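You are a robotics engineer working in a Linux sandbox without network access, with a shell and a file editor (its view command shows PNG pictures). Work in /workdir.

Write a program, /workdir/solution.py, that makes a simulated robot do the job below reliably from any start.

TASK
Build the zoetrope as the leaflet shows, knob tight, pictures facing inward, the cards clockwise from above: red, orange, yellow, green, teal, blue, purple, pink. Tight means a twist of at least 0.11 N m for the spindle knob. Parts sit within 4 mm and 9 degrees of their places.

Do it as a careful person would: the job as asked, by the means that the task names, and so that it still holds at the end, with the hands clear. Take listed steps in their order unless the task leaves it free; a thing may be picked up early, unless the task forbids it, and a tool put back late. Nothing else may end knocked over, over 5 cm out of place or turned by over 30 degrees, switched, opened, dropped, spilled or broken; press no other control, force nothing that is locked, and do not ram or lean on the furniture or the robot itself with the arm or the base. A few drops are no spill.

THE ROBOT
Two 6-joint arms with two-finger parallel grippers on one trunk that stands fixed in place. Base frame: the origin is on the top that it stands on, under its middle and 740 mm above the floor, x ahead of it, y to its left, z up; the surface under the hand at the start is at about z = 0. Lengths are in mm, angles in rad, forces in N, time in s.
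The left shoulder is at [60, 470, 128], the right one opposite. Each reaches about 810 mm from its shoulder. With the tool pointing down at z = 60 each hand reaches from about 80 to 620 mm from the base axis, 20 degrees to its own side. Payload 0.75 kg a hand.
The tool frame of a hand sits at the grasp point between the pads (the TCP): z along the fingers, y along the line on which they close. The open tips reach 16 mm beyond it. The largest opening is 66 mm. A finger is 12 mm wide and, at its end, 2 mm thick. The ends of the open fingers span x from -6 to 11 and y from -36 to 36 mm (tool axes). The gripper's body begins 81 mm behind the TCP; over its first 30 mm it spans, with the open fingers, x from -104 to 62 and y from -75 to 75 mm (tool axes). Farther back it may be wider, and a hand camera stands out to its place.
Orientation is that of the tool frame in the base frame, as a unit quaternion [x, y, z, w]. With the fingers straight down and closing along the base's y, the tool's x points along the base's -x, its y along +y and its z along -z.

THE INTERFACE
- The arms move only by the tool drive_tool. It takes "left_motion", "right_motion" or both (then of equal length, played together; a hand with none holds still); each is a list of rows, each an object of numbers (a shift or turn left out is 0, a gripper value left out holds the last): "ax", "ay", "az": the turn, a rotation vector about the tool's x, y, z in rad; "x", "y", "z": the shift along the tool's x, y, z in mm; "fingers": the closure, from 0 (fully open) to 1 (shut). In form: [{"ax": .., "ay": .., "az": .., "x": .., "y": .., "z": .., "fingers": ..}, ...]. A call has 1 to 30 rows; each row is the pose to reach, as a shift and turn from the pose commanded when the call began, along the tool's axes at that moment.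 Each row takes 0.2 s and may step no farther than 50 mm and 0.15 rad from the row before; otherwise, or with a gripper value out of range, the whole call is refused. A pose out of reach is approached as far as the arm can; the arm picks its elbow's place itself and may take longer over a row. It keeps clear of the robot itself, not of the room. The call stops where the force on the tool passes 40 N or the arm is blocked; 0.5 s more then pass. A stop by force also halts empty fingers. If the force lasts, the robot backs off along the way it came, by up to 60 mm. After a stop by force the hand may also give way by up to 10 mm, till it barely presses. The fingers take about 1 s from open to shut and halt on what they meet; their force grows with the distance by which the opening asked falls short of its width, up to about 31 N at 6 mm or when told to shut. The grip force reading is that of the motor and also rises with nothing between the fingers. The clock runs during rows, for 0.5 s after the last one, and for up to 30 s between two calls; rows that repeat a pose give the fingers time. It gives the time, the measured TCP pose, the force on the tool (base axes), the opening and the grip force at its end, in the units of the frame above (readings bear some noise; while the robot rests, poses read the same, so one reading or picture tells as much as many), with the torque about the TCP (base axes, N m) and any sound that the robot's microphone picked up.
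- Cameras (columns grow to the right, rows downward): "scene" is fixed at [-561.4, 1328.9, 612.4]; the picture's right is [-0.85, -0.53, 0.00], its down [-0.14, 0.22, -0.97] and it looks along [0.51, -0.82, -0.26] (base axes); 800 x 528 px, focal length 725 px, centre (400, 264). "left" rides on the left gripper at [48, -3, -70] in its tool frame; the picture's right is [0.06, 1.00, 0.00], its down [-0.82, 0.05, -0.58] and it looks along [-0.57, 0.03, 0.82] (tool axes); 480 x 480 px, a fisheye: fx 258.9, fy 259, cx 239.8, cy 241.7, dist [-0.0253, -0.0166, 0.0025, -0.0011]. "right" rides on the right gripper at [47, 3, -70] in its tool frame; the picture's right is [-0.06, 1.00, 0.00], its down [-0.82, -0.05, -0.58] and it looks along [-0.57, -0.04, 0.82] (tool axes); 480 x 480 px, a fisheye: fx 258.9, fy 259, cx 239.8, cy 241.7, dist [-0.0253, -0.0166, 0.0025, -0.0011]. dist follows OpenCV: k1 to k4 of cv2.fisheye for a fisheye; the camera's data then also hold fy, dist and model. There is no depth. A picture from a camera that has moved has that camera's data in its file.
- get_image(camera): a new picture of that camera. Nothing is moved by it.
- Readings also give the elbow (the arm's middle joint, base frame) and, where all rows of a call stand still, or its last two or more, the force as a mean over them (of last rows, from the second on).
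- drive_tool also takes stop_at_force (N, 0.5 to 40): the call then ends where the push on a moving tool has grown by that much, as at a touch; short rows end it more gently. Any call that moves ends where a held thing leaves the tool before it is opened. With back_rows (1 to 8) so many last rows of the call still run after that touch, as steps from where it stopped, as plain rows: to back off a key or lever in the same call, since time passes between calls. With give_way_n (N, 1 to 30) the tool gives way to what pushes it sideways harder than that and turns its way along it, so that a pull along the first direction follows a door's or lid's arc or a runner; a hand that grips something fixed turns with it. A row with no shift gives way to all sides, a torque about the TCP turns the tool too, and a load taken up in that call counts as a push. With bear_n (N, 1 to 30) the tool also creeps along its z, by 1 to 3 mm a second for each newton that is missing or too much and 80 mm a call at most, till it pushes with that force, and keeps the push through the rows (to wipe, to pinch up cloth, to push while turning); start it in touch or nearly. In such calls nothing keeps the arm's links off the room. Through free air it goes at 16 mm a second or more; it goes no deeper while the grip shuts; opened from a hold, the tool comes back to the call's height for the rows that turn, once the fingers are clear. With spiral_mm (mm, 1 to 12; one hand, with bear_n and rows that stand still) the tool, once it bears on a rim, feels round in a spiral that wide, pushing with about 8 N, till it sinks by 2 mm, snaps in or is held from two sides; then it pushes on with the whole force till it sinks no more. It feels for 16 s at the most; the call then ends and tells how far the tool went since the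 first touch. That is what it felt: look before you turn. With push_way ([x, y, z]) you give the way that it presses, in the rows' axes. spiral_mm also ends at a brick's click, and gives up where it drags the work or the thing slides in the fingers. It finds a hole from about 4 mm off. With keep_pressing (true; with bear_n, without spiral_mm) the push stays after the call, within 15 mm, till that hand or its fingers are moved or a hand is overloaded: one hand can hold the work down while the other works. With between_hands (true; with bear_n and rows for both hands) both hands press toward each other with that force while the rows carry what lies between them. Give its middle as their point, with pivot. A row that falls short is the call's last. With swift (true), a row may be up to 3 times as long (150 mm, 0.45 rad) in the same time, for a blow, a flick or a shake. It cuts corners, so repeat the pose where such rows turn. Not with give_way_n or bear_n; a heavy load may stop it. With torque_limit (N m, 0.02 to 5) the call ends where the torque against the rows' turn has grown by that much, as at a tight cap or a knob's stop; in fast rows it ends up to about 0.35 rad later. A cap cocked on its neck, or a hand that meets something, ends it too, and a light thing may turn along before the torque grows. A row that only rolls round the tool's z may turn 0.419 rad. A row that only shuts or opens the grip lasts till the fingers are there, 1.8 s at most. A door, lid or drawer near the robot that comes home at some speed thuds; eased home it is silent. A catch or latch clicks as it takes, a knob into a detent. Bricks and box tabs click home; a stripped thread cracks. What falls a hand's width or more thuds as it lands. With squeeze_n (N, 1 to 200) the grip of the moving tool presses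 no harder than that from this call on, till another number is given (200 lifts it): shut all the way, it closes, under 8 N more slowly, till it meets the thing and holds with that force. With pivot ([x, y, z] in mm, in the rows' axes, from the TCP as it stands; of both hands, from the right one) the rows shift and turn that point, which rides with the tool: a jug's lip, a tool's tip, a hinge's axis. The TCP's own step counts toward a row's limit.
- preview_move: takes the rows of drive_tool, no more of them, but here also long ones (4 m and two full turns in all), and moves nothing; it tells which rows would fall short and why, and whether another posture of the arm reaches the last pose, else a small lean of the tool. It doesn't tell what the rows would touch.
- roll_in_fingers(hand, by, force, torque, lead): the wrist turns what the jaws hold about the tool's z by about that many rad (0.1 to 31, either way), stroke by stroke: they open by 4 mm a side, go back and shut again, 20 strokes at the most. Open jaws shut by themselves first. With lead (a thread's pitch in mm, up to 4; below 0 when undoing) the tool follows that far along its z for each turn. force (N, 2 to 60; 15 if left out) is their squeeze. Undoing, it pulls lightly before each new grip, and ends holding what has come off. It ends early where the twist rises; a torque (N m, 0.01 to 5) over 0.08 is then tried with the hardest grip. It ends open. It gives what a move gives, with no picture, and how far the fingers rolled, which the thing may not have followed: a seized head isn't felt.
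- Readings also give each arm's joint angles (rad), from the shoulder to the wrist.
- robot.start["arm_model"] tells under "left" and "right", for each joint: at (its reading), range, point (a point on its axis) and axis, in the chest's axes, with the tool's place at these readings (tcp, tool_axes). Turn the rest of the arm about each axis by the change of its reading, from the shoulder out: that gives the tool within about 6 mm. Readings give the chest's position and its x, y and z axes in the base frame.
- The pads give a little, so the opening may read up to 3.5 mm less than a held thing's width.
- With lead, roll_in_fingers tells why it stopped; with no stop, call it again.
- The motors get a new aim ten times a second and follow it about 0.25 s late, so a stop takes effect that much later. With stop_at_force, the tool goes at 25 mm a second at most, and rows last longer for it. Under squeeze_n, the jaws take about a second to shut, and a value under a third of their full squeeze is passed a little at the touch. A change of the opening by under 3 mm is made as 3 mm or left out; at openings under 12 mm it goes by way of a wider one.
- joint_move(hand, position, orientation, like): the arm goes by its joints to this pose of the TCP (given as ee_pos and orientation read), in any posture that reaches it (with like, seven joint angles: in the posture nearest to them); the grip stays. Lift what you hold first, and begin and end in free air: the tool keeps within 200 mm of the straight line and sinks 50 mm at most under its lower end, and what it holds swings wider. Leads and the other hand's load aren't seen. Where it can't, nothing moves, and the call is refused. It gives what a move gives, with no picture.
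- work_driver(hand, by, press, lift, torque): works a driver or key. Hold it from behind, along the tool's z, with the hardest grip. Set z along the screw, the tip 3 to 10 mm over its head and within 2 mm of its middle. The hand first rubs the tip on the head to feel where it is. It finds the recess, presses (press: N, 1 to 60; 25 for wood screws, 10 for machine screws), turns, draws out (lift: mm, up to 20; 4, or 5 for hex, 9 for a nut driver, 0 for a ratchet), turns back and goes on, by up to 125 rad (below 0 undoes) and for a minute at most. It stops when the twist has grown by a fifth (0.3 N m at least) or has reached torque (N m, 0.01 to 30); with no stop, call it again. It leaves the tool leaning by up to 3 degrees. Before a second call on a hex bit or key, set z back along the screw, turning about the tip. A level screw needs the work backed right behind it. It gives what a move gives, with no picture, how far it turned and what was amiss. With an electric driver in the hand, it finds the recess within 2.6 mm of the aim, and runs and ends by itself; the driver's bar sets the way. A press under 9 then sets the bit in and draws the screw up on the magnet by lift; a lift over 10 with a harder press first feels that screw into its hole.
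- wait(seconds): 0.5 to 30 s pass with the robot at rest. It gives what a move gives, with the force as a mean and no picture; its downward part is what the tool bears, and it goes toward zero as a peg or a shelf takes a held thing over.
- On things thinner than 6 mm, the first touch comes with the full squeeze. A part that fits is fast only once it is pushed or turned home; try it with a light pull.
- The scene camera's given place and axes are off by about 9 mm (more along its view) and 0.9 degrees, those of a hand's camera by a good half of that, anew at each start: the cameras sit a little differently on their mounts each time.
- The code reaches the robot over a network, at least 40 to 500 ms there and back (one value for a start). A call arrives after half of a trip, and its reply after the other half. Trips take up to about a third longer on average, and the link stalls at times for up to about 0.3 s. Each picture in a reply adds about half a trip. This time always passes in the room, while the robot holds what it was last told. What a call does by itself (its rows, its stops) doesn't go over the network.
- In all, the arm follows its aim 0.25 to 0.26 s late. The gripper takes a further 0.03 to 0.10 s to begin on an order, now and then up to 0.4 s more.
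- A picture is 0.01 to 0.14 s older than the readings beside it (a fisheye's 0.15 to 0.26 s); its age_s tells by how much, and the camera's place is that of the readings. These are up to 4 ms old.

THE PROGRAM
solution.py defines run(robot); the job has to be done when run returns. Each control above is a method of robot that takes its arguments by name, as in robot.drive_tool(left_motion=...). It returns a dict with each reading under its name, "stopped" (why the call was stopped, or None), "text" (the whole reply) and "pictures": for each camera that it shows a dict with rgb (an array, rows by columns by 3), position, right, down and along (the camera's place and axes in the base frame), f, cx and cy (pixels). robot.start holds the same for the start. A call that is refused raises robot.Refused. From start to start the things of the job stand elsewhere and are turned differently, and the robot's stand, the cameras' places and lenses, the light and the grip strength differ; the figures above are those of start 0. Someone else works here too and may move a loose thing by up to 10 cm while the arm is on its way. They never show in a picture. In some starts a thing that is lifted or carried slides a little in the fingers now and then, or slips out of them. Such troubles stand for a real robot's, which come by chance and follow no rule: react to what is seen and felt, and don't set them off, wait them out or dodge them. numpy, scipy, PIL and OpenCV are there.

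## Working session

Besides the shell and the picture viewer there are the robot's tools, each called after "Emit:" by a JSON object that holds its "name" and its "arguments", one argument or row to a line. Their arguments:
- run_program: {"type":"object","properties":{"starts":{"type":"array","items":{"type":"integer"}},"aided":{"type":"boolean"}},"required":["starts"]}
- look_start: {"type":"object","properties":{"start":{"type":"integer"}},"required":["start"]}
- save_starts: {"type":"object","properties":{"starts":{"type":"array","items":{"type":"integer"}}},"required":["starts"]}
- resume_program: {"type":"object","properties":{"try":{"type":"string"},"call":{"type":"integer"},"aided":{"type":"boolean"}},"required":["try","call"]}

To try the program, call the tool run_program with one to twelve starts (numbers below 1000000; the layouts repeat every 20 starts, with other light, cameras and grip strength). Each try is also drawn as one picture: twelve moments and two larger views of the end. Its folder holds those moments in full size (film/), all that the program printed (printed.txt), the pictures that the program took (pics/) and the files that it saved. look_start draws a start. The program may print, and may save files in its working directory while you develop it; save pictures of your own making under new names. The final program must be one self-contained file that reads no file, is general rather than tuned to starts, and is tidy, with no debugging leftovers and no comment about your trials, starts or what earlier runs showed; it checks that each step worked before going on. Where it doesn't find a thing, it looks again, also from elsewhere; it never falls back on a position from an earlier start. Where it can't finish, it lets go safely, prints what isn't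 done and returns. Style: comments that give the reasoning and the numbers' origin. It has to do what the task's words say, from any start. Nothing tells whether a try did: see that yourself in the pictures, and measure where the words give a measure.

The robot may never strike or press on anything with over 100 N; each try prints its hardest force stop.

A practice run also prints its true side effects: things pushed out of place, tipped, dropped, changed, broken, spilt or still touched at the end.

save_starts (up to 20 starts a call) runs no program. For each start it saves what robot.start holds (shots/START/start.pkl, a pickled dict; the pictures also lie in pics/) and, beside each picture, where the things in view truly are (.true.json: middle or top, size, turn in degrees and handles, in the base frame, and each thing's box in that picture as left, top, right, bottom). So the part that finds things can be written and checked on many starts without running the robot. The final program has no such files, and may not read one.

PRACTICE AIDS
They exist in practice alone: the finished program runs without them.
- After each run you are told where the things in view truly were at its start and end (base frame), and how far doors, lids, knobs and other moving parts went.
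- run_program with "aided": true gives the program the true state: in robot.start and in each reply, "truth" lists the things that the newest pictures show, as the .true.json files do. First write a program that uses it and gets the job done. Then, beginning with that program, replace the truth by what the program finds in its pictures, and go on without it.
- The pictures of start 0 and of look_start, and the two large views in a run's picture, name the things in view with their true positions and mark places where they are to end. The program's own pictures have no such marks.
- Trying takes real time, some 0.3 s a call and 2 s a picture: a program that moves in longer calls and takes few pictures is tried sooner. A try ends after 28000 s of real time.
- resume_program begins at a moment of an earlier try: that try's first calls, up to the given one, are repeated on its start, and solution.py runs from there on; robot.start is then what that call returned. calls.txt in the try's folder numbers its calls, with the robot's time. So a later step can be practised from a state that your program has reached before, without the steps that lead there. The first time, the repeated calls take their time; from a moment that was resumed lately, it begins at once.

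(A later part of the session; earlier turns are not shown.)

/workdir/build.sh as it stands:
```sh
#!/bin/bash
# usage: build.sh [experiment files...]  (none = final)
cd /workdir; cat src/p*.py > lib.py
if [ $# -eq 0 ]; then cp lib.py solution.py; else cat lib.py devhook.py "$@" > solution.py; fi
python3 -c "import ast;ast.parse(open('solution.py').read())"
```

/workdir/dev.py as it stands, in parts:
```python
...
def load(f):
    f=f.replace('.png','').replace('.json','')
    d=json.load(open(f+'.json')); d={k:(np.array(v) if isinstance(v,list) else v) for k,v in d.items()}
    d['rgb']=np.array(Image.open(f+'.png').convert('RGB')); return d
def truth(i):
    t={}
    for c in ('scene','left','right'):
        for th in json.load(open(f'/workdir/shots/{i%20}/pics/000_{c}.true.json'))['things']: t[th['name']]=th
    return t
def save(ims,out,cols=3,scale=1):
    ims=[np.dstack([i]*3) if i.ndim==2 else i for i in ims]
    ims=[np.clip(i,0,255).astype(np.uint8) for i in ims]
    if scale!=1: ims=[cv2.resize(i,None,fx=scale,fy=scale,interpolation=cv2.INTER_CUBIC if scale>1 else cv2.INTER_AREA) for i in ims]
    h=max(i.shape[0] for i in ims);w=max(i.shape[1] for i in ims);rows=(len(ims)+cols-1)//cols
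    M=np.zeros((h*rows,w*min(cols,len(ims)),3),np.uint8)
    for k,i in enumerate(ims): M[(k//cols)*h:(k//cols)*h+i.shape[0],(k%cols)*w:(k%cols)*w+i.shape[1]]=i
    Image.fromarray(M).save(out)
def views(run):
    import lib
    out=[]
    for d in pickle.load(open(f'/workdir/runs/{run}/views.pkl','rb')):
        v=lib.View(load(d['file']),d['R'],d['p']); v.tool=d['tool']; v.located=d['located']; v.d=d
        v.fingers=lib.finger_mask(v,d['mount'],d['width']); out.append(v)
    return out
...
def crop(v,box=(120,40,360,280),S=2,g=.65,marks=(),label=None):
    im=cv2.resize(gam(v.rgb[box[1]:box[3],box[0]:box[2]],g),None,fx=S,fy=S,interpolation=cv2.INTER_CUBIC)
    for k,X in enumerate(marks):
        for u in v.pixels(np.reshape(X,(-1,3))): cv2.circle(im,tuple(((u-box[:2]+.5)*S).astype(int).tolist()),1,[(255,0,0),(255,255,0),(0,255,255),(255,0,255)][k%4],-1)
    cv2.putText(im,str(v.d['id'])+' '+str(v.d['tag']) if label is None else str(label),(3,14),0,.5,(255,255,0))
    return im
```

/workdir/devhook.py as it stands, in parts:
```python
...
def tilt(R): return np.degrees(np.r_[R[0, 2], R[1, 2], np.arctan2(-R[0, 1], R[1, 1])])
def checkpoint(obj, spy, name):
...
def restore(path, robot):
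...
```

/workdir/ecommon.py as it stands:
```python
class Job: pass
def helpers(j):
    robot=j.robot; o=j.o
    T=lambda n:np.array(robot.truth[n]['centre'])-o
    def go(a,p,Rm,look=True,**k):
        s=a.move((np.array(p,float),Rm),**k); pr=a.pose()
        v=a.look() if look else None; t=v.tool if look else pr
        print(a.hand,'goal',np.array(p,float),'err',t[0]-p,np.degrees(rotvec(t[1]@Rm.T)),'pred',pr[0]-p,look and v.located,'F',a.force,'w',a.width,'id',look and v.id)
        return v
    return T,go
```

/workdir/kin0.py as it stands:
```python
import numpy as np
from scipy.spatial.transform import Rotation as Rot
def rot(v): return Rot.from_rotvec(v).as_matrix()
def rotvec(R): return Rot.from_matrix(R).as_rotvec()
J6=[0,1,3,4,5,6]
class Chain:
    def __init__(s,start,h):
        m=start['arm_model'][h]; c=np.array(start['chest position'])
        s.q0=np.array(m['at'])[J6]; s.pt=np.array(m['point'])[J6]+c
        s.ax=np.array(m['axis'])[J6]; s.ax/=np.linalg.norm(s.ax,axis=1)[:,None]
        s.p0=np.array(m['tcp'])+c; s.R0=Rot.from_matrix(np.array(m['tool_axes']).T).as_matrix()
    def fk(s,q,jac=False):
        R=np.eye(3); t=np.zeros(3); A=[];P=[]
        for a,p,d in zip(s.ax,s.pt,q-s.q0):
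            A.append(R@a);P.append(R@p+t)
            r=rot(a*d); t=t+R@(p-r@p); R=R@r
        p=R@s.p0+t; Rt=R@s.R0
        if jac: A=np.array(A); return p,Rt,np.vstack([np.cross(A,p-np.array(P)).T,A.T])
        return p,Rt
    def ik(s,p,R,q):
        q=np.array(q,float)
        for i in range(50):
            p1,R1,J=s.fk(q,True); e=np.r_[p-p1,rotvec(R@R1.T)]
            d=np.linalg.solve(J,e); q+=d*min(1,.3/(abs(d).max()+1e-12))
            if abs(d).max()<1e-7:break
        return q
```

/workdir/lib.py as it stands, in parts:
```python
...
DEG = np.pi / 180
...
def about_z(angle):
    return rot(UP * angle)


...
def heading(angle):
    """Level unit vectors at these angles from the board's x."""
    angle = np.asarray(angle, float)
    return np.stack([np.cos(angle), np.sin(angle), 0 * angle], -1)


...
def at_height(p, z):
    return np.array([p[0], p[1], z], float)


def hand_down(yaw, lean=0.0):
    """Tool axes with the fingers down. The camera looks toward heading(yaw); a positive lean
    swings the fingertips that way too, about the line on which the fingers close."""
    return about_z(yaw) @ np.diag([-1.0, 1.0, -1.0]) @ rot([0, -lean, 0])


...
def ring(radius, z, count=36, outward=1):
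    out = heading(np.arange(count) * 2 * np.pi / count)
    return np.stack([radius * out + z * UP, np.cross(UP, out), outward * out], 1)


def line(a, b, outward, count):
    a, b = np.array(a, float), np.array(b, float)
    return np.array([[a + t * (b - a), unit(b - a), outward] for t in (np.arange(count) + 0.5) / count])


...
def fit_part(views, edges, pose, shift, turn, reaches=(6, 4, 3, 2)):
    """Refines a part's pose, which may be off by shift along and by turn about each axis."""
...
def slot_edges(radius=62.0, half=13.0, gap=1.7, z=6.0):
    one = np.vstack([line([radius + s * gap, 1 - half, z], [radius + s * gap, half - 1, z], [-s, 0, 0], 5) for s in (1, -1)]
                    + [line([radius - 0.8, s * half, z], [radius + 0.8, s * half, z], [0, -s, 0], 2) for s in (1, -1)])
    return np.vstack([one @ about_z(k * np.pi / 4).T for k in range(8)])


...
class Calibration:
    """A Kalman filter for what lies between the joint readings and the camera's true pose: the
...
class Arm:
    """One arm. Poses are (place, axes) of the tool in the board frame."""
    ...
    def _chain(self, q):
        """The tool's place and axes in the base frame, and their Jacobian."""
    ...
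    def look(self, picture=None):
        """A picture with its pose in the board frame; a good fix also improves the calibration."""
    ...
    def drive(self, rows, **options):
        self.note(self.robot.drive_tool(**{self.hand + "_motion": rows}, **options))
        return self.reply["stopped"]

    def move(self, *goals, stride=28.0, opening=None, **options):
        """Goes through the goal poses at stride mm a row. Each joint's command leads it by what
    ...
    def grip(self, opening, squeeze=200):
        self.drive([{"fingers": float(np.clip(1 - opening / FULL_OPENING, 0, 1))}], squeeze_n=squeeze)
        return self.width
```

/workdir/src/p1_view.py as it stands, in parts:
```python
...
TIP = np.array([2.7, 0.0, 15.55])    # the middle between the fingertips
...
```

```bash
cd /workdir
cat >> ecommon.py <<'E'
DISC_E=np.vstack([ring(71.9,0,48),slot_edges(62.05,13.17,1.63,0)])
def disc(v,c,yaw):
    p,s=fit_part([v],DISC_E,(at_height(c,48.7),about_z(yaw)),[3,3,1],[.02,.02,.05]); 
    return p[0],np.arctan2(p[1][1,0],p[1][0,0]),s,tilt(p[1])
E
cat > e5.py <<'E'
def run(robot):
    j=restore('/workdir/runs/010_start11/ck_k.pkl',robot); robot=j.robot; L,R=j.left,j.right
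    T,go=helpers(j)
    v=R.look(); c,yaw,s,t=disc(v,T('spindle stand'),robot.truth['slotted turntable']['yaw']*DEG); print(c,yaw/DEG,s)
    k=T('orange picture card'); H=hand_down(90*DEG); g=H@TIP
    go(R,at_height(k,170),H,opening=24)
    go(R,at_height(k,110)-g,H,stride=10); go(R,at_height(k,96)-g,H,stride=4); go(R,at_height(k,72)-g,H,stride=4)
    print(R.grip(0,200)); v=R.look(); print(v.tool[0]+v.tool[1]@TIP,tilt(v.tool[1]),robot.truth['orange picture card'])
    go(R,at_height(k,105)-g,H,stride=5); go(R,at_height(k,140)-g,H)
    print(robot.truth['orange picture card'])
    phi=yaw+np.round((315*DEG-yaw)/(45*DEG))*45*DEG; p=c+62.05*heading(phi); H=hand_down(phi+90*DEG); g=H@TIP
    go(R,at_height(p,140)-g,H)
    go(L,[-90,110,120],hand_down(-50*DEG,45*DEG),opening=66)
    go(R,at_height(p,125)-g,H,stride=4); go(R,at_height(p,118)-g,H,stride=3); L.look()
    print(robot.truth['orange picture card'],p+j.o,phi/DEG)
    j.c,j.yaw,j.phi=c,yaw,phi
    checkpoint(j,robot,'l')
    R.drive([{}]*8,bear_n=3); v=R.look(); print(v.tool[0]+v.tool[1]@TIP,tilt(v.tool[1]),R.force,v.id,robot.truth['orange picture card']); L.look()
    checkpoint(j,robot,'m')
E
./build.sh ecommon.py e5.py
```

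```text
(no output)
```

Emit:
{"name": "resume_program", "arguments": {
  "try": "010_start11",
  "call": 329,
  "aided": true
}}

```text
start 11: the program ran to its end; ended at 430 s after 42 calls; force stops 0; side effects: zoe orange is still touched; picture: runs/011_start11/film.png
truly, at the start (base frame, mm): bearing collar middle [225.0, -174.0, 15.0], turned 48.0 degrees; slotted turntable middle [309.0, 198.0, 22.0], turned -5.0 degrees; red picture card middle [433.0, 161.0, 49.0], turned -90.0 degrees; orange picture card middle [348.0, -199.0, 49.0], turned -90.0 degrees; yellow picture card middle [433.0, -184.0, 49.0], turned -90.0 degrees; green picture card middle [433.0, 91.0, 49.0], turned -90.0 degrees; teal picture card middle [348.0, -284.0, 49.0], turned -90.0 degrees; blue picture card middle [433.0, -324.0, 49.0], turned -90.0 degrees; purple picture card middle [433.0, 231.0, 49.0], turned -90.0 degrees; pink picture card middle [433.0, -254.0, 49.0], turned -90.0 degrees; spindle knob middle [311.0, -176.0, 14.0], turned -86.0 degrees; spindle stand middle [358.0, -49.0, 45.0], turned -90.0 degrees; zoetrope kit board middle [348.0, -49.0, 13.0], turned -90.0 degrees; zoetrope leaflet middle [634.0, -21.0, 133.0], turned -92.0 degrees
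truly, at the end (base frame, mm): slotted turntable middle [358.0, -49.0, 56.0], turned -32.0 degrees; red picture card middle [433.0, 161.0, 49.0], turned -90.0 degrees; orange picture card middle [410.0, -81.0, 80.0], turned -122.0 degrees; yellow picture card middle [433.0, -184.0, 49.0], turned -90.0 degrees; green picture card middle [433.0, 91.0, 49.0], turned -90.0 degrees; blue picture card middle [433.0, -324.0, 49.0], turned -90.0 degrees; purple picture card middle [433.0, 231.0, 49.0], turned -90.0 degrees; pink picture card middle [433.0, -254.0, 49.0], turned -90.0 degrees; spindle knob middle [358.0, -49.0, 79.0], turned -31.0 degrees; spindle stand middle [358.0, -49.0, 45.0], turned -91.0 degrees; zoetrope kit board middle [348.0, -49.0, 13.0], turned -90.0 degrees; zoetrope leaflet middle [634.0, -21.0, 133.0], turned -92.0 degrees
[10.4 -0.1 48.9] -31.837765705042628 0.9402985074626866
right goal [   0. -150.  170.] err [-2.7 -1.   3.4] [0.1 0.2 0.1] pred [-2.2 -1.4  4.1] True F [3.4 2.5 0.6] w 24.1 id 1
right goal [   0.  -147.3  125.5] err [0.  0.9 0.4] [0.1 0.2 0. ] pred [0.2 0.7 1.2] True F [0.2 0.2 1.7] w 24.1 id 2
right goal [   0.  -147.3  111.5] err [-0.4  0.5 -1.2] [0.1 0.2 0. ] pred [-0.4  0.4 -0.9] True F [0.8 1.  1.5] w 24.1 id 3
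right goal [   0.  -147.3   87.5] err [-0.   1.3 -0.4] [0.1 0.1 0. ] pred [ 0.3  1.1 -0.3] True F [-0.2  0.   1.6] w 24.1 id 4
2.0
[   0.2 -149.1   71.2] [-0.1 -0.1 90. ] {'name': 'orange picture card', 'centre': [348.0, -199.0, 49.0], 'size': [44.0, 3.0, 80.0], 'yaw': -90.0, 'tilt': 1, 'foot_top_z': [9.0, 89.0]}
right goal [   0.  -147.3  120.5] err [-1.5 -0.4  0.3] [-0.1 -0.1  0.4] pred [-1.1  0.  -0.2] True F [-0.4 -0.8 -1.3] w 2.0 id 6
right goal [   0.  -147.3  155.6] err [ 0.2 -1.1  2.1] [ 0.4 -0.1 -0.1] pred [-0.8 -0.4  0.7] True F [ 1.   1.6 -1.9] w 2.0 id 7
{'name': 'orange picture card', 'centre': [348.0, -200.0, 120.0], 'size': [44.0, 3.0, 80.0], 'yaw': -90.0, 'tilt': 0, 'foot_top_z': [80.0, 159.0]}
right goal [ 64.6 -30.5 155.6] err [-0.2 -0.2 -1.7] [ 0.1 -0.1 -0.2] pred [-0.7 -0.6 -2.7] True F [-4.2 -3.6 -1.6] w 2.0 id 8
left goal [-90. 110. 120.] err [-0.7  1.8 -1.7] [0.1 0.  0.6] pred [-1.2  2.4 -1.4] True F [0.5 0.  1.3] w 65.8 id 9
right goal [ 64.6 -30.5 140.6] err [1.1 1.  4.4] [ 0.1 -0.4  0.2] pred [0.9 1.3 4.2] True F [3.6 4.3 1.5] w 2.0 id 10
right goal [ 64.6 -30.5 133.6] err [-0.2 -0.4 -2.7] [-0.3  0.  -0.2] pred [-0.2 -0.2 -2.3] True F [4.5 5.  1. ] w 2.0 id 11
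{'name': 'orange picture card', 'centre': [411.0, -83.0, 93.0], 'size': [44.0, 3.0, 80.0], 'yaw': -122.0, 'tilt': 1, 'foot_top_z': [53.0, 133.0]} [411.2 -81.8  48.9] 328.1622342949574
CHECKPOINT l call 366 t 424.8
[ 62.8 -31.9 102.6] [ 0.2  0.  58.1] [3.4 3.4 2.3] 13 {'name': 'orange picture card', 'centre': [411.0, -81.0, 80.0], 'size': [44.0, 3.0, 80.0], 'yaw': -122.0, 'tilt': 0, 'foot_top_z': [40.0, 120.0]}
CHECKPOINT m call 371 t 429.6
```

```bash
cd /workdir; python3 -c "
from dev import *
V=views('011_start11')
save([crop(V[i],(0,0,480,480),1) for i in (1,2,3,5,7,11)]+[crop(V[i],(0,0,480,480),1) for i in (13,12,14)],'v/a.png',3)
"
```

```text
(no output)
```

View /workdir/v/a.png

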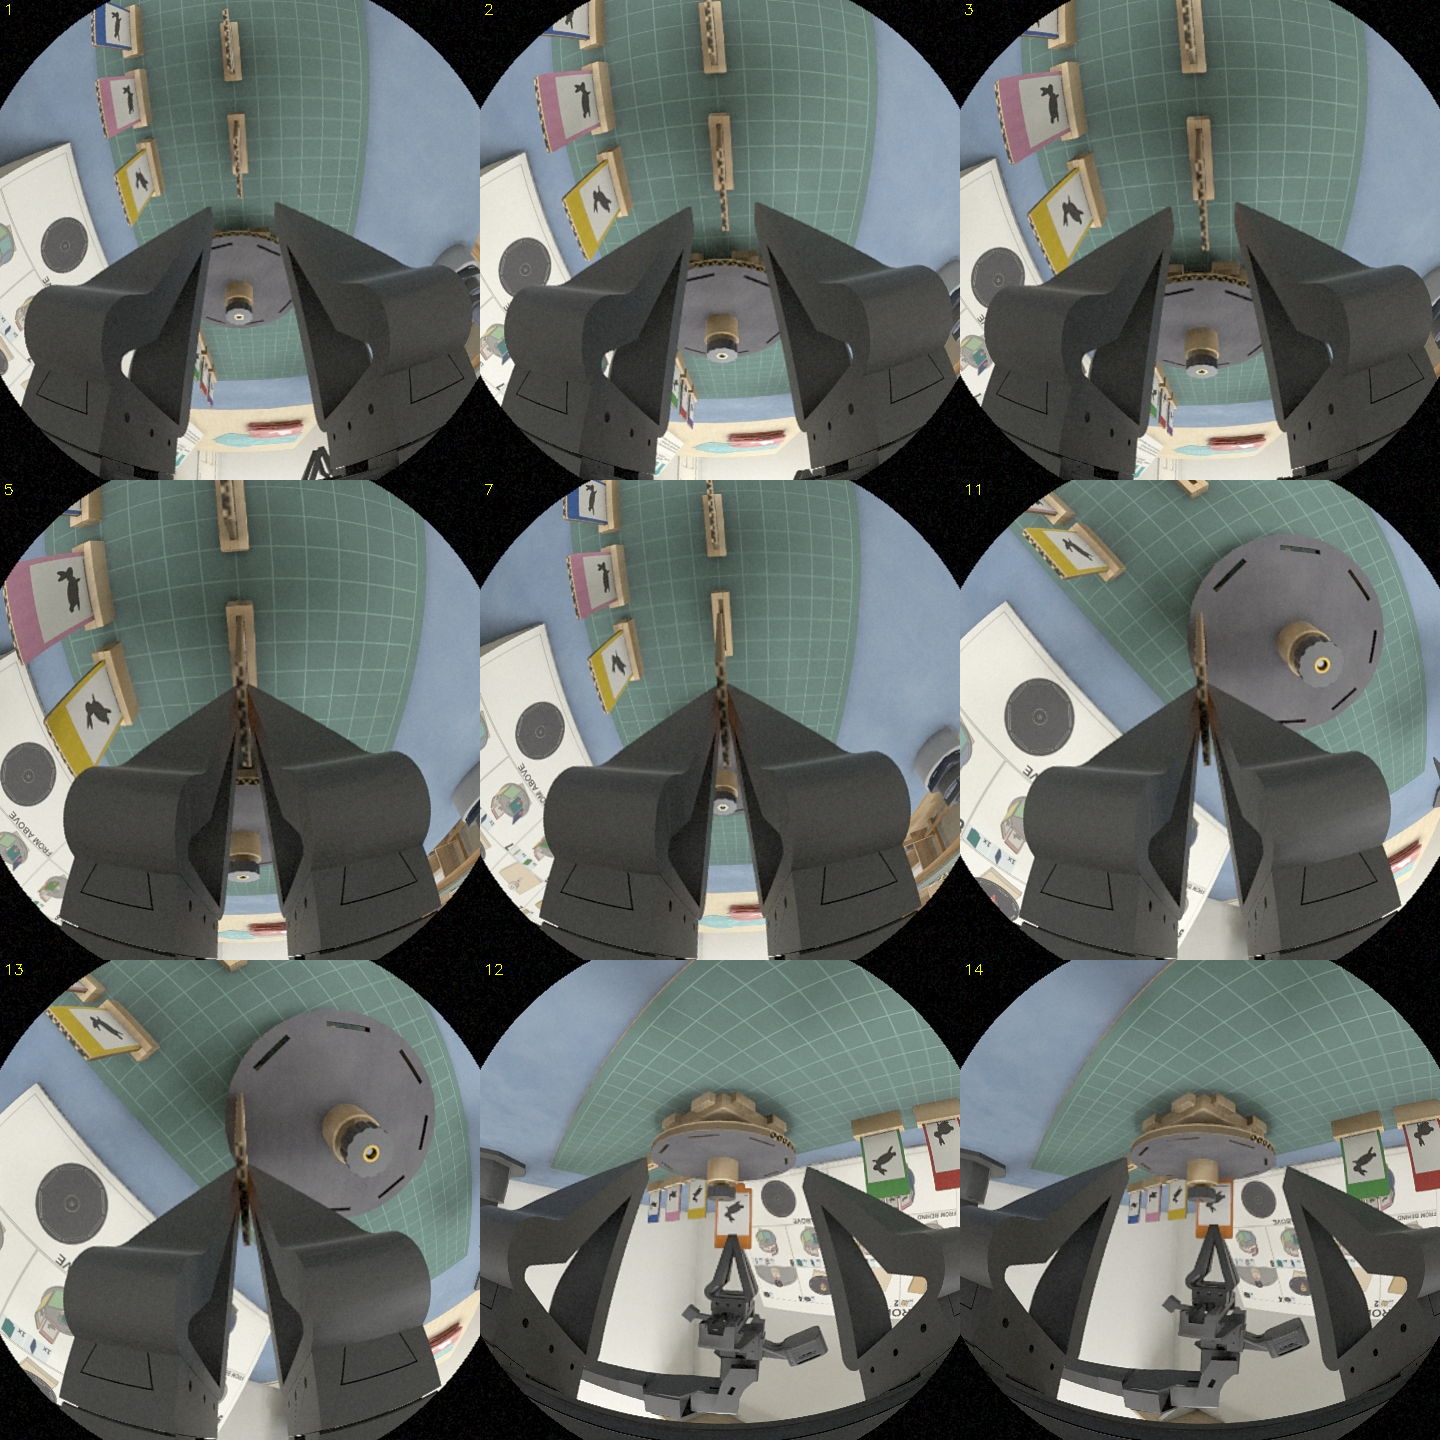

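```bash
cd /workdir
cat > e6.py <<'E'
def run(robot):
    j=restore('/workdir/runs/011_start11/ck_l.pkl',robot); robot=j.robot; L,R=j.left,j.right
    T,go=helpers(j)
    c,yaw,phi=j.c,j.yaw,j.phi
    p=c+62.05*heading(phi); H=hand_down(phi+90*DEG); g=H@TIP
    go(R,at_height(p,165)-g,H); go(L,[-20,60,140],hand_down(-50*DEG,55*DEG))
    go(L,[-100,200,200],hand_down(0),look=False)
    for dr,dt,sp in((1,0,0),(2,0,0),(-1,0,0),(-2,0,0),(0,2,0),(0,-3,0),(3,0,0),(2.5,0,3),(-2,2,3)):
        v=go(R,at_height(p,135)-g,H,stride=8); c,yaw,s,t=disc(v,c,yaw); phi=yaw+np.round((phi-yaw)/(45*DEG))*45*DEG
        p=c+62.05*heading(phi); H=hand_down(phi+90*DEG); g=H@TIP
        aim=p+dr*heading(phi)+dt*heading(phi+90*DEG)
        R.move((at_height(aim,124)-g,H),stride=4);R.move((at_height(aim,116)-g,H),stride=3); v=R.look(); c,yaw,s,t=disc(v,c,yaw)
        def rep(v):
            tab=v.tool[0]+v.tool[1]@(TIP+[0.9,0,62]); print('   tab r,t,z',(tab-p)@about_z(phi)+[0,0,48.7],'tilt',tilt(v.tool[1]),'F',R.force,robot.truth['orange picture card']['foot_top_z'],robot.truth['orange picture card']['tilt'],'disc',disc(v,c,yaw),v.id)
        print('TRY',dr,dt,sp); rep(v)
        R.drive([{}]*8,bear_n=3,**(dict(spiral_mm=sp) if sp else {})); rep(R.look())
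E
./build.sh ecommon.py e6.py
```

```text
(no output)
```

Emit:
{"name": "resume_program", "arguments": {
  "try": "011_start11",
  "call": 366,
  "aided": true
}}

```text
start 11: the program ran to its end; ended at 554 s after 97 calls; force stops 0; side effects: zoe orange is still touched; picture: runs/012_start11/film.png
truly, at the start (base frame, mm): bearing collar middle [225.0, -174.0, 15.0], turned 48.0 degrees; slotted turntable middle [309.0, 198.0, 22.0], turned -5.0 degrees; red picture card middle [433.0, 161.0, 49.0], turned -90.0 degrees; orange picture card middle [348.0, -199.0, 49.0], turned -90.0 degrees; yellow picture card middle [433.0, -184.0, 49.0], turned -90.0 degrees; green picture card middle [433.0, 91.0, 49.0], turned -90.0 degrees; teal picture card middle [348.0, -284.0, 49.0], turned -90.0 degrees; blue picture card middle [433.0, -324.0, 49.0], turned -90.0 degrees; purple picture card middle [433.0, 231.0, 49.0], turned -90.0 degrees; pink picture card middle [433.0, -254.0, 49.0], turned -90.0 degrees; spindle knob middle [311.0, -176.0, 14.0], turned -86.0 degrees; spindle stand middle [358.0, -49.0, 45.0], turned -90.0 degrees; zoetrope kit board middle [348.0, -49.0, 13.0], turned -90.0 degrees; zoetrope leaflet middle [634.0, -21.0, 133.0], turned -92.0 degrees
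truly, at the end (base frame, mm): slotted turntable middle [358.0, -49.0, 56.0], turned -43.0 degrees; red picture card middle [433.0, 161.0, 49.0], turned -90.0 degrees; orange picture card middle [398.0, -78.0, 87.0], turned -130.0 degrees; yellow picture card middle [433.0, -184.0, 49.0], turned -90.0 degrees; green picture card middle [433.0, 91.0, 49.0], turned -90.0 degrees; teal picture card middle [348.0, -284.0, 49.0], turned -90.0 degrees; blue picture card middle [433.0, -324.0, 49.0], turned -90.0 degrees; purple picture card middle [433.0, 231.0, 49.0], turned -90.0 degrees; pink picture card middle [433.0, -254.0, 49.0], turned -90.0 degrees; spindle knob middle [358.0, -49.0, 79.0], turned -30.0 degrees; spindle stand middle [358.0, -49.0, 45.0], turned -90.0 degrees; zoetrope kit board middle [348.0, -49.0, 13.0], turned -90.0 degrees; zoetrope leaflet middle [634.0, -21.0, 133.0], turned -92.0 degrees
64(0.9069767441860465), array([  1.3,  -1. , -33.8])) 16
right goal [ 62.  -33.4 150.6] err [ 0.4  0.4 -4.1] [-0.1 -0.  -0.5] pred [-0.4  0.7 -5.8] True F [-1.  -1.3 -2. ] w 2.0 id 17
TRY 0 -3 0
   tab r,t,z [-0.2 -4.4 54.3] tilt [ 0.  -0.  54.9] F [4.9 6.1 0.9] [51.0, 131.0] 1 disc (array([ 9.6,  0.1, 48.7]), np.float64(-0.6131189387890227), np.float64(0.9296875), array([ -0.1,  -0. , -35.1])) 18
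   tab r,t,z [-0.  -3.2 50. ] tilt [ 0.5  0.5 54.9] F [4.3 5.2 3.1] [47.0, 127.0] 0 disc (array([ 9.8,  0.2, 49. ]), np.float64(-0.6078384944686895), np.float64(0.921875), array([  1.2,  -1.3, -34.8])) 19
right goal [ 61.9 -33.4 150.6] err [-0.6 -1.2 -6.2] [-0.5  0.5  0. ] pred [-0.8 -1.2 -6.3] True F [-3.5 -3.6 -0.6] w 2.0 id 20
TRY 3 0 0
   tab r,t,z [ 3.  -0.2 54.5] tilt [ 0.   0.  54.2] F [4.9 5.1 0.5] [52.0, 132.0] 0 disc (array([ 9.8,  0.3, 48.7]), np.float64(-0.6212393796449063), np.float64(0.9701492537313433), array([  0.1,  -0.1, -35.6])) 21
   tab r,t,z [ 3.2  1.5 50.1] tilt [ 0.6  0.6 54.2] F [3.4 3.9 3.8] [47.0, 127.0] 0 disc (array([ 9.8,  0.2, 49. ]), np.float64(-0.6108380927394725), np.float64(0.9626865671641791), array([  1.2,  -1.1, -35. ])) 22
right goal [ 61.8 -33.8 150.6] err [ 0.6 -0.6 -8.2] [-0.6  0.6 -0.1] pred [ 0.7 -1.1 -8.8] True F [-3.6 -4.8 -1.9] w 2.0 id 23
TRY 2.5 0 3
   tab r,t,z [ 3.7 -1.5 54.8] tilt [ 0.2  0.1 53.9] F [ 3.   1.9 -0.6] [52.0, 132.0] 0 disc (array([ 9.8,  0.2, 48.8]), np.float64(-0.6356309493564702), np.float64(0.9552238805970149), array([  0.1,   0.1, -36.4])) 24
    [451 drive_tool 530s]  the right tool went since the first touch: [-0.8, 1.6, -0.3]
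   tab r,t,z [ 2.8  2.1 49.1] tilt [ 1.4  1.3 54.6] F [-1.4 -1.2  6.1] [46.0, 127.0] 1 disc (array([ 9.9,  0. , 49.2]), np.float64(-0.6504623140048087), np.float64(0.9323308270676691), array([  1.5,  -1.4, -37.3])) 25
right goal [ 61.4 -34.4 150.6] err [  1.4  -3.8 -17.3] [-1.3  1.2 -0.7] pred [  1.   -4.2 -16.9] True F [-5.2 -5.2 -0.7] w 2.0 id 26
TRY -2 2 3
   tab r,t,z [-3.2  2.1 54.6] tilt [ 0.1  0.2 49.9] F [5.1 5.4 1.1] [52.0, 132.0] 0 disc (array([ 9.8,  0.3, 48.7]), np.float64(-0.7603132372469763), np.float64(0.9312977099236641), array([  0. ,  -0. , -43.6])) 27
    [461 drive_tool 553s]  the right tool went since the first touch: [-7.8, 5.1, 0.3]
   tab r,t,z [-12.3   4.4  49.9] tilt [ 1.6  1.8 50.2] F [0.3 0.1 6.9] [47.0, 128.0] 2 disc (array([ 9.6,  0.1, 49.2]), np.float64(-0.7432113779478984), np.float64(0.9615384615384616), array([  1.4,  -1.1, -42.6])) 28
```

```bash
cd /workdir; cat runs/012_start11/printed.txt | sed 's/array//g' | cut -c1-260 | head -24
```

```text
right goal [ 64.6 -30.5 180.6] err [ 0.8  1.1 -3.6] [-0.3  0.3  0.2] pred [ 0.6  1.7 -3.8] True F [-5.5 -5.  -2.7] w 2.0 id 0
left goal [-20.  60. 140.] err [-1.6  0.4 -3.3] [ 0.7  0.5 -0.3] pred [-2.5  1.1 -3.5] True F [-1.1  2.4  0.8] w 65.8 id 1
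left goal [-100.  200.  200.] err [-0.8 -0.1 -1.8] [-0.5 -0.2 -0.4] pred [-0.8 -0.1 -1.8] False F [-2.1  2.5 -1.5] w 65.8 id False
right goal [ 64.6 -30.5 150.6] err [-0.5 -0.1 -2.2] [-0.2  0.3 -0.1] pred [-0.4 -0.1 -2.7] True F [5.7 6.7 1.4] w 2.0 id 2
TRY 1 0 0
   tab r,t,z [ 0.2 -0.5 54.8] tilt [ 0.2  0.2 58.3] F [0.8 0.1 1.6] [52.0, 132.0] 0 disc (([10.3,  0.1, 48.9]), np.float64(-0.5538371839560257), np.float64(0.9393939393939394), ([  0.1,   0.1, -31.7])) 3
   tab r,t,z [-0.1  0.4 41.8] tilt [ 0.2  0.4 58.3] F [2.3 2.6 7.2] [39.0, 119.0] 1 disc (([ 9.7,  0.2, 49.1]), np.float64(-0.5427626596326747), np.float64(0.9375), ([  1.7,  -1.1, -31.1])) 4
right goal [ 64.4 -30.4 150.6] err [-0.6 -0.8 -3.7] [ 0.   0.3 -0.2] pred [-0.8 -0.8 -3.7] True F [-4.6 -4.2 -2.3] w 2.0 id 5
TRY 2 0 0
   tab r,t,z [ 2.9  0.7 55.7] tilt [ 0.4  0.2 56.9] F [-0.3  0.3  1.4] [53.0, 133.0] 0 disc (([ 9.6,  0.1, 48.8]), np.float64(-0.5739546274254694), np.float64(0.9492753623188406), ([  0.1,   0. , -32.9])) 6
   tab r,t,z [ 2.9  0.7 49.2] tilt [ 0.4  0.3 56.8] F [-1.8 -1.9  4.7] [47.0, 126.0] 0 disc (([ 9.7,  0.1, 49. ]), np.float64(-0.5647490929244904), np.float64(0.9477611940298507), ([  1.8,  -1.2, -32.4])) 7
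right goal [ 63.2 -31.4 150.6] err [ 1.1 -1.1  0.9] [-0.1 -0.1 -0.1] pred [ 0.7 -0.7  0.4] True F [-4.3 -3.9 -1.7] w 2.0 id 8
TRY -1 0 0
   tab r,t,z [-0.2 -1.2 52.8] tilt [ 0.  -0.  56.5] F [5.8 6.2 2.2] [50.0, 130.0] 0 disc (([ 9.6,  0.1, 48.7]), np.float64(-0.5831889976119385), np.float64(0.916030534351145), ([  0. ,  -0.1, -33.4])) 9
   tab r,t,z [-0.1  0.8 42.2] tilt [ 0.5  0.5 56.5] F [3.8 4.6 3.2] [40.0, 119.0] 0 disc (([ 9.7,  0.1, 48.8]), np.float64(-0.5721532934930466), np.float64(0.921875), ([  1.4,  -1.3, -32.8])) 10
right goal [ 63.  -31.9 150.6] err [-0.6 -0.5 -7.3] [-0.6  0.4  0.1] pred [-0.5 -0.7 -7.4] True F [-4.3 -5.2 -1.5] w 2.0 id 11
TRY -2 0 0
   tab r,t,z [-0.7 -0.9 55.7] tilt [ 0.2  0.1 55.6] F [4.9 4.2 0.7] [53.0, 133.0] 0 disc (([ 9.7,  0. , 48.7]), np.float64(-0.601066878443609), np.float64(0.9090909090909091), ([  0.1,  -0.1, -34.4])) 12
   tab r,t,z [-0.5  0.2 42.4] tilt [ 0.6  0.5 55.7] F [4.9 5.1 2.5] [40.0, 120.0] 1 disc (([ 9.7,  0.1, 49. ]), np.float64(-0.605807933927706), np.float64(0.9296875), ([  1.1,  -1.1, -34.7])) 13
right goal [ 62.4 -32.9 150.6] err [ 1.1 -1.2 -5.1] [-0.4  0.6 -0.1] pred [ 0.9 -1.1 -4.7] True F [-4.8 -5.2 -1.9] w 2.0 id 14
TRY 0 2 0
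   tab r,t,z [ 0.7  0.8 50.5] tilt [-0.1 -0.2 54.9] F [5.  5.8 0.1] [48.0, 128.0] 1 disc (([ 9.8,  0.1, 48.8]), np.float64(-0.6152587870630911), np.float64(0.9236641221374046), ([  0.5,  -0.2, -35.3])) 15
   tab r,t,z [-0.2  2.  42.3] tilt [ 0.3  0.3 55.2] F [4.  4.2 4. ] [40.0, 119.0] 0 disc (([ 9.7,  0.2, 48.8]), np.float64(-0.5904948927574467), np.float64(0.9069767441860465), ([  1.3,  -1. , -33.8])) 16
right goal [ 62.  -33.4 150.6] err [ 0.4  0.4 -4.1] [-0.1 -0.  -0.5] pred [-0.4  0.7 -5.8] True F [-1.  -1.3 -2. ] w 2.0 id 17
```

```bash
cd /workdir
ls runs/ runs/005*; head -c 3000 runs/005*/printed.txt | head -50; ls runs/005_*/solution.py 2>/dev/null
```

```text
runs/:
002_start1
003_start1
004_start16
004_start4
004_start7
005_start13
005_start5
006_start1
006_start11
007_start11
008_start11
009_start11
010_start11
011_start11
012_start11

runs/005_start13:
calls.txt
film
film.png
log.pkl
pics
printed.txt
solution.py

runs/005_start5:
calls.txt
film
film.png
log.pkl
pics
printed.txt
solution.py
==> runs/005_start13/printed.txt <==
time_s: 1.1
left_ee_pos: [301.3, 118.4, 197.6]
left_orientation: [0.002, 1.0, 0.013, -0.009]
left_ft_force: [1.8, -3.7, 1.0]
left_torque: [0.04, -0.04, -0.01]
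left_grip_width: 65.9
left_finger_force: 0.0
left_joint angles: [0.969, 0.253, 0.0, 1.339, 0.0, 1.58, 0.965]
left_elbow: [135.0, 360.9, 404.0]
right_ee_pos: [303.9, -179.5, 268.3]
right_orientation: [-0.002, 1.0, -0.005, -0.003]
right_ft_for
time_s: 2.0
left_ee_pos: [301.2, 118.5, 197.7]
left_orientation: [0.001, 1.0, 0.013, -0.009]
left_ft_force: [2.3, -4.0, 1.1]
left_torque: [-0.02, -0.06, -0.01]
left_grip_width: 65.9
left_finger_force: 0.1
left_joint angles: [0.969, 0.253, 0.0, 1.34, 0.0, 1.581, 0.965]
left_elbow: [135.0, 360.9, 404.0]
right_ee_pos: [357.5, -171.7, 208.4]
right_orientation: [0.001, 1.0, -0.003, -0.003]
right_ft_for
every row is in reach
right hand would fall short: row 1 (row 1: the arm is stretched; short by 324.0 mm and 0.0 rad; no clear posture reaches the last pose from here)

==> runs/005_start5/printed.txt <==
time_s: 1.7
left_ee_pos: [301.7, 119.5, 197.7]
left_orientation: [-0.002, 1.0, 0.014, -0.009]
left_ft_force: [2.5, -3.8, 1.1]
left_torque: [0.04, 0.01, -0.01]
left_grip_width: 65.9
left_finger_force: 0.0
left_joint angles: [0.967, 0.253, 0.0, 1.339, 0.0, 1.583, 0.969]
left_elbow: [135.0, 360.9, 404.0]
right_ee_pos: [297.1, -191.4, 291.0]
right_orientation: [-0.002, 1.0, -0.007, -0.004]
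right_ft_fo
time_s: 3.1
left_ee_pos: [301.5, 119.8, 197.4]
left_orientation: [-0.001, 1.0, 0.015, -0.01]
left_ft_force: [2.9, -4.5, 1.4]
left_torque: [0.05, 0.03, -0.02]
left_grip_width: 65.9
left_finger_force: 0.1
left_joint angles: [0.967, 0.251, 0.0, 1.342, 0.0, 1.583, 0.97]
left_elbow: [135.0, 360.9, 404.0]
runs/005_start13/solution.py
runs/005_start5/solution.py
```

```bash
cd /workdir; cat runs/005_start5/solution.py | tail -50; python3 -c "
import pickle,numpy as np
L=pickle.load(open('runs/005_start5/log.pkl','rb')); print(len(L)); print(L[5] if not isinstance(L,dict) else L.keys())" | cut -c1-900
```

```text
import numpy as np, os, sys, pickle, time
sys.path.insert(0,'/workdir')
from kin0 import *
def down(yaw,tilt=0):
    return Rot.from_euler('z',yaw,degrees=True).as_matrix()@np.diag([-1.,1,-1])@rot([0,np.radians(tilt),0])
def run(robot):
    s=robot.start; rng=np.random.default_rng(int(s['left_ee_pos'][1]*10))
    ch={h:Chain(s,h) for h in ('left','right')}; cmd={}
    P={'left':([300,60,150],down(-150)),'right':([358,-111,135],down(0))}
    Q={}
    for h in ch:
        r=robot.joint_move(hand=h,position=[P[h][0][0],P[h][0][1]+(60 if h=='left' else -60),210],orientation=Rot.from_matrix(down(0)).as_quat().tolist())
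        print(r['text'][:400]); cmd[h]=(np.array([P[h][0][0],P[h][0][1]+(60 if h=='left' else -60),210.]),down(0))
    P={'left':([300,0,150],down(-150)),'right':([358,-151,135],down(0))}
    P['left']=([327,5+30,140],down(0)); P['right']=([358,-150,140],down(0))
    log=[]
    def rows(h,poses):
        p0,R0=cmd[h]; cmd[h]=poses[-1]
        return [dict(zip(('x','y','z','ax','ay','az'),map(float,np.r_[R0.T@(p-p0),rotvec(R0.T@R)]))) for p,R in poses]
    def drive(tag,poses):
        r=robot.drive_tool(**{h+'_motion':rows(h,poses[h]) for h in poses})
        log.append((tag,dict(cmd),r)); return r
    r=drive('go',{h:[(cmd[h][0]+(np.array(P[h][0])-cmd[h][0])*t,down(0)) for t in np.linspace(0,1,8)[1:]] for h in ch})
    Q={h:ch[h].ik(*cmd[h],np.array(r[h+'_joint angles'])[J6]) for h in ch}
    amp=np.array([.012,.03,.03,.02,.02,.02]); per=np.array([22,40,32,26,30,18])
    for i in range(1,50):
        tri=np.arcsin(np.sin(2*np.pi*i/per))/np.pi*2
        drive('ramp',{h:[ch[h].fk(Q[h]+amp*tri)] for h in ch})
    cur=amp*tri
    for i in range(30):
        new=amp*rng.uniform(-1,1,6)
        drive('ease',{h:[ch[h].fk(Q[h]+cur+(new-cur)*t) for t in(.45,.75,.9,.97,1)] for h in ch}); cur=new
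    for i in range(3):
        r=robot.wait(seconds=2); log.append(('wait',dict(cmd),r))
    print(robot.preview_move(right_motion=[dict(z=-20)])['text'])
    print(robot.preview_move(right_motion=[dict(x=-500)])['text'])
    pickle.dump((s,log),open('log.pkl','wb'))
2Traceback (most recent call last):
  File "<string>", line 3, in <module>
    L=pickle.load(open('runs/005_start5/log.pkl','rb')); print(len(L)); print(L[5] if not isinstance(L,dict) else L.keys())
                                                                              ~^^^
IndexError: tuple index out of range
```

```bash
cd /workdir; cat > t11.py <<'E'
import pickle,numpy as np,cv2
from kin0 import *
from dev import save
ims=[]
for run,h in(('005_start5','left'),('005_start13','right')):
    s,log=pickle.load(open(f'runs/{run}/log.pkl','rb')); ch=Chain(s,h)
    q=np.array([np.array(r[h+'_joint angles'])[J6] for t,c,r in log]); c=np.array([ch.ik(*c[h],qq) for (t,c,r),qq in zip(log,q)])
    for j in range(6):
        im=np.full((250,750,3),255,np.uint8); m=c[:,j].mean(); off=np.mean(q[:,j]-c[:,j])
        for y in range(-30,31,10): cv2.line(im,(0,125-y*4),(750,125-y*4),(220,220,220))
        for arr,col in((c[:,j]-m,(0,0,255)),(q[:,j]-m-off,(255,0,0))):
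            pts=np.c_[np.arange(len(arr))*9,125-arr*4000].astype(np.int32); cv2.polylines(im,[pts],False,col)
            for p in pts: cv2.circle(im,tuple(p.tolist()),2,col,-1)
        cv2.putText(im,f'{h} j{j} off {off*1e3:.1f}',(3,14),0,.5,(0,0,0)); ims.append(im)
save([ims[i+6*k] for i in range(6) for k in range(2)],'v/a.png',2)
E
python3 t11.py
```

```text
(no output)
```

View /workdir/v/a.png

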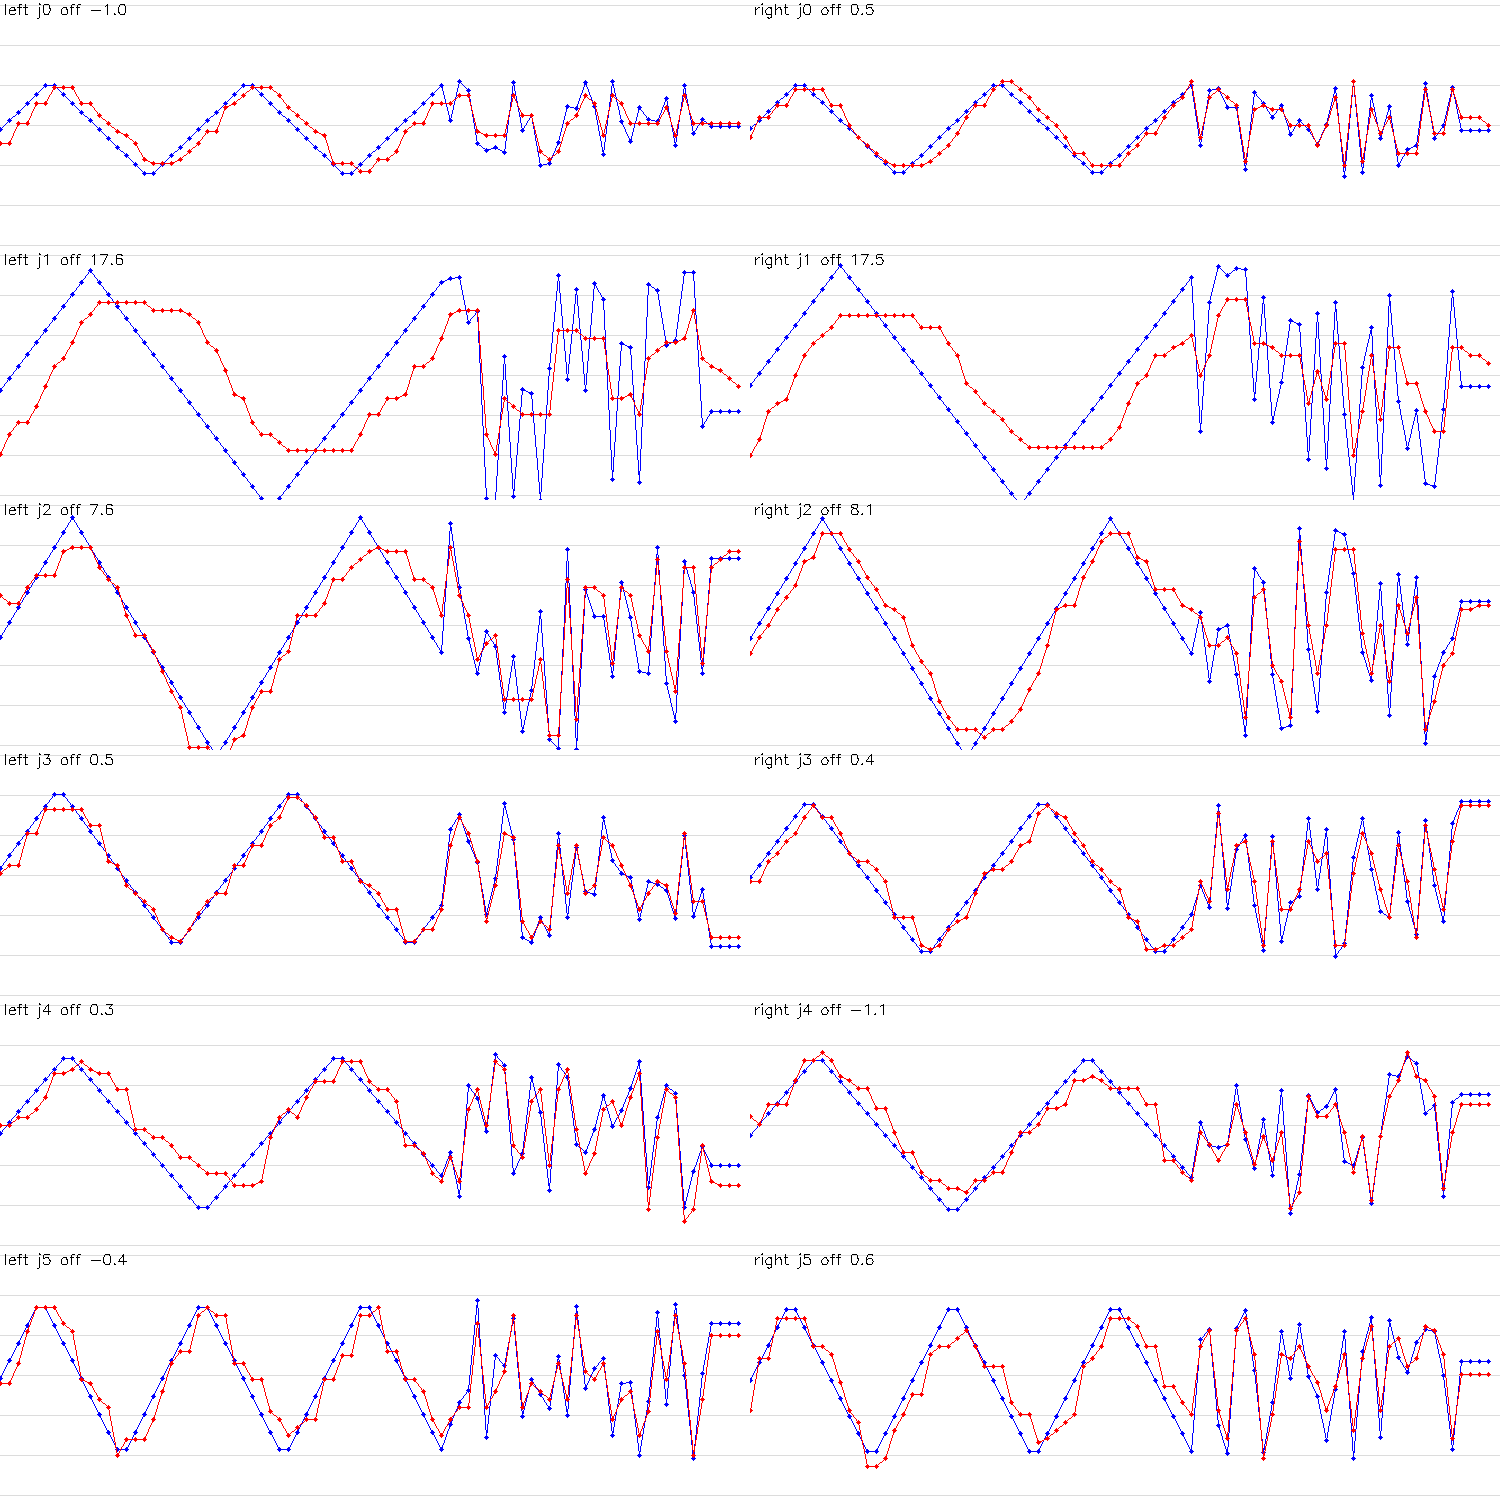

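```bash
cd /workdir; cat > t12.py <<'E'
import pickle,numpy as np,cv2
from kin0 import *
import lib
from dev import save
np.set_printoptions(precision=2,suppress=True,linewidth=200)
ims=[]
class Rb: pass
for run,h in(('005_start5','left'),('005_start5','right'),('005_start13','left'),('005_start13','right')):
    s,log=pickle.load(open(f'runs/{run}/log.pkl','rb')); ch=Chain(s,h); rb=Rb(); rb.start=s; A=lib.Arm(rb,h,lib.Calibration())
    q=np.array([np.array(r[h+'_joint angles'])[J6] for t,c,r in log]); c=np.array([ch.ik(*c[h],qq) for (t,c,r),qq in zip(log,q)])
    tau=np.array([A._chain(qq)[2].T@np.r_[np.array(r[h+'_ft_force']),1e3*np.array(r[h+'_torque'])] for (t,_,r),qq in zip(log,q)])/1e3
    sl=(q-c)*1e3
    for j in range(6):
        k,b=np.polyfit(tau[:,j],sl[:,j],1); res=sl[:,j]-k*tau[:,j]-b
        print(run,h,j,'slack std %.1f tau std %.3f range %.2f %.2f  k %.1f b %.1f res %.1f'%(sl[:,j].std(),tau[:,j].std(),tau[:,j].min(),tau[:,j].max(),k,b,res.std()))
E
python3 t12.py
```

```text
005_start5 left 0 slack std 3.3 tau std 0.268 range -0.63 0.84  k 2.0 b -1.0 res 3.2
005_start5 left 1 slack std 13.4 tau std 0.528 range -0.98 1.36  k 10.7 b 15.9 res 12.1
005_start5 left 2 slack std 5.5 tau std 0.896 range -1.74 1.77  k 3.5 b 7.6 res 4.5
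005_start5 left 3 slack std 2.4 tau std 0.109 range -0.30 0.32  k 6.0 b 0.4 res 2.3
005_start5 left 4 slack std 4.7 tau std 0.697 range -1.50 1.18  k 1.4 b 0.4 res 4.6
005_start5 left 5 slack std 4.0 tau std 0.021 range -0.07 0.04  k -17.5 b -0.4 res 4.0
005_start5 right 0 slack std 3.0 tau std 0.216 range -0.57 0.51  k 2.0 b -1.0 res 3.0
005_start5 right 1 slack std 10.9 tau std 0.478 range -0.95 1.17  k 10.0 b 15.8 res 9.8
005_start5 right 2 slack std 6.7 tau std 0.891 range -2.04 1.66  k 5.8 b 7.7 res 4.3
005_start5 right 3 slack std 3.4 tau std 0.094 range -0.22 0.21  k 9.1 b -0.2 res 3.3
005_start5 right 4 slack std 3.1 tau std 0.552 range -1.32 0.96  k 1.8 b -1.0 res 2.9
005_start5 right 5 slack std 4.0 tau std 0.019 range -0.05 0.04  k 12.1 b 0.0 res 4.0
005_start13 left 0 slack std 2.6 tau std 0.235 range -0.55 0.70  k -0.3 b -0.0 res 2.6
005_start13 left 1 slack std 13.0 tau std 0.467 range -0.95 1.13  k 6.5 b 18.2 res 12.7
005_start13 left 2 slack std 4.7 tau std 0.901 range -1.80 1.68  k 3.2 b 7.7 res 3.6
005_start13 left 3 slack std 3.3 tau std 0.097 range -0.20 0.31  k 8.9 b 0.7 res 3.2
005_start13 left 4 slack std 3.7 tau std 0.710 range -1.52 1.16  k 1.1 b -0.4 res 3.7
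005_start13 left 5 slack std 3.9 tau std 0.023 range -0.04 0.06  k 3.9 b 0.1 res 3.9
005_start13 right 0 slack std 2.1 tau std 0.239 range -0.68 0.72  k -0.2 b 0.5 res 2.1
005_start13 right 1 slack std 11.9 tau std 0.412 range -0.79 1.22  k 15.8 b 16.2 res 10.0
005_start13 right 2 slack std 5.5 tau std 0.796 range -1.53 1.44  k 5.2 b 8.4 res 3.6
005_start13 right 3 slack std 3.2 tau std 0.115 range -0.39 0.36  k 10.8 b 0.4 res 2.9
005_start13 right 4 slack std 3.6 tau std 0.562 range -1.14 0.86  k 1.8 b -0.9 res 3.5
005_start13 right 5 slack std 4.6 tau std 0.022 range -0.06 0.05  k 29.6 b 0.6 res 4.5
```

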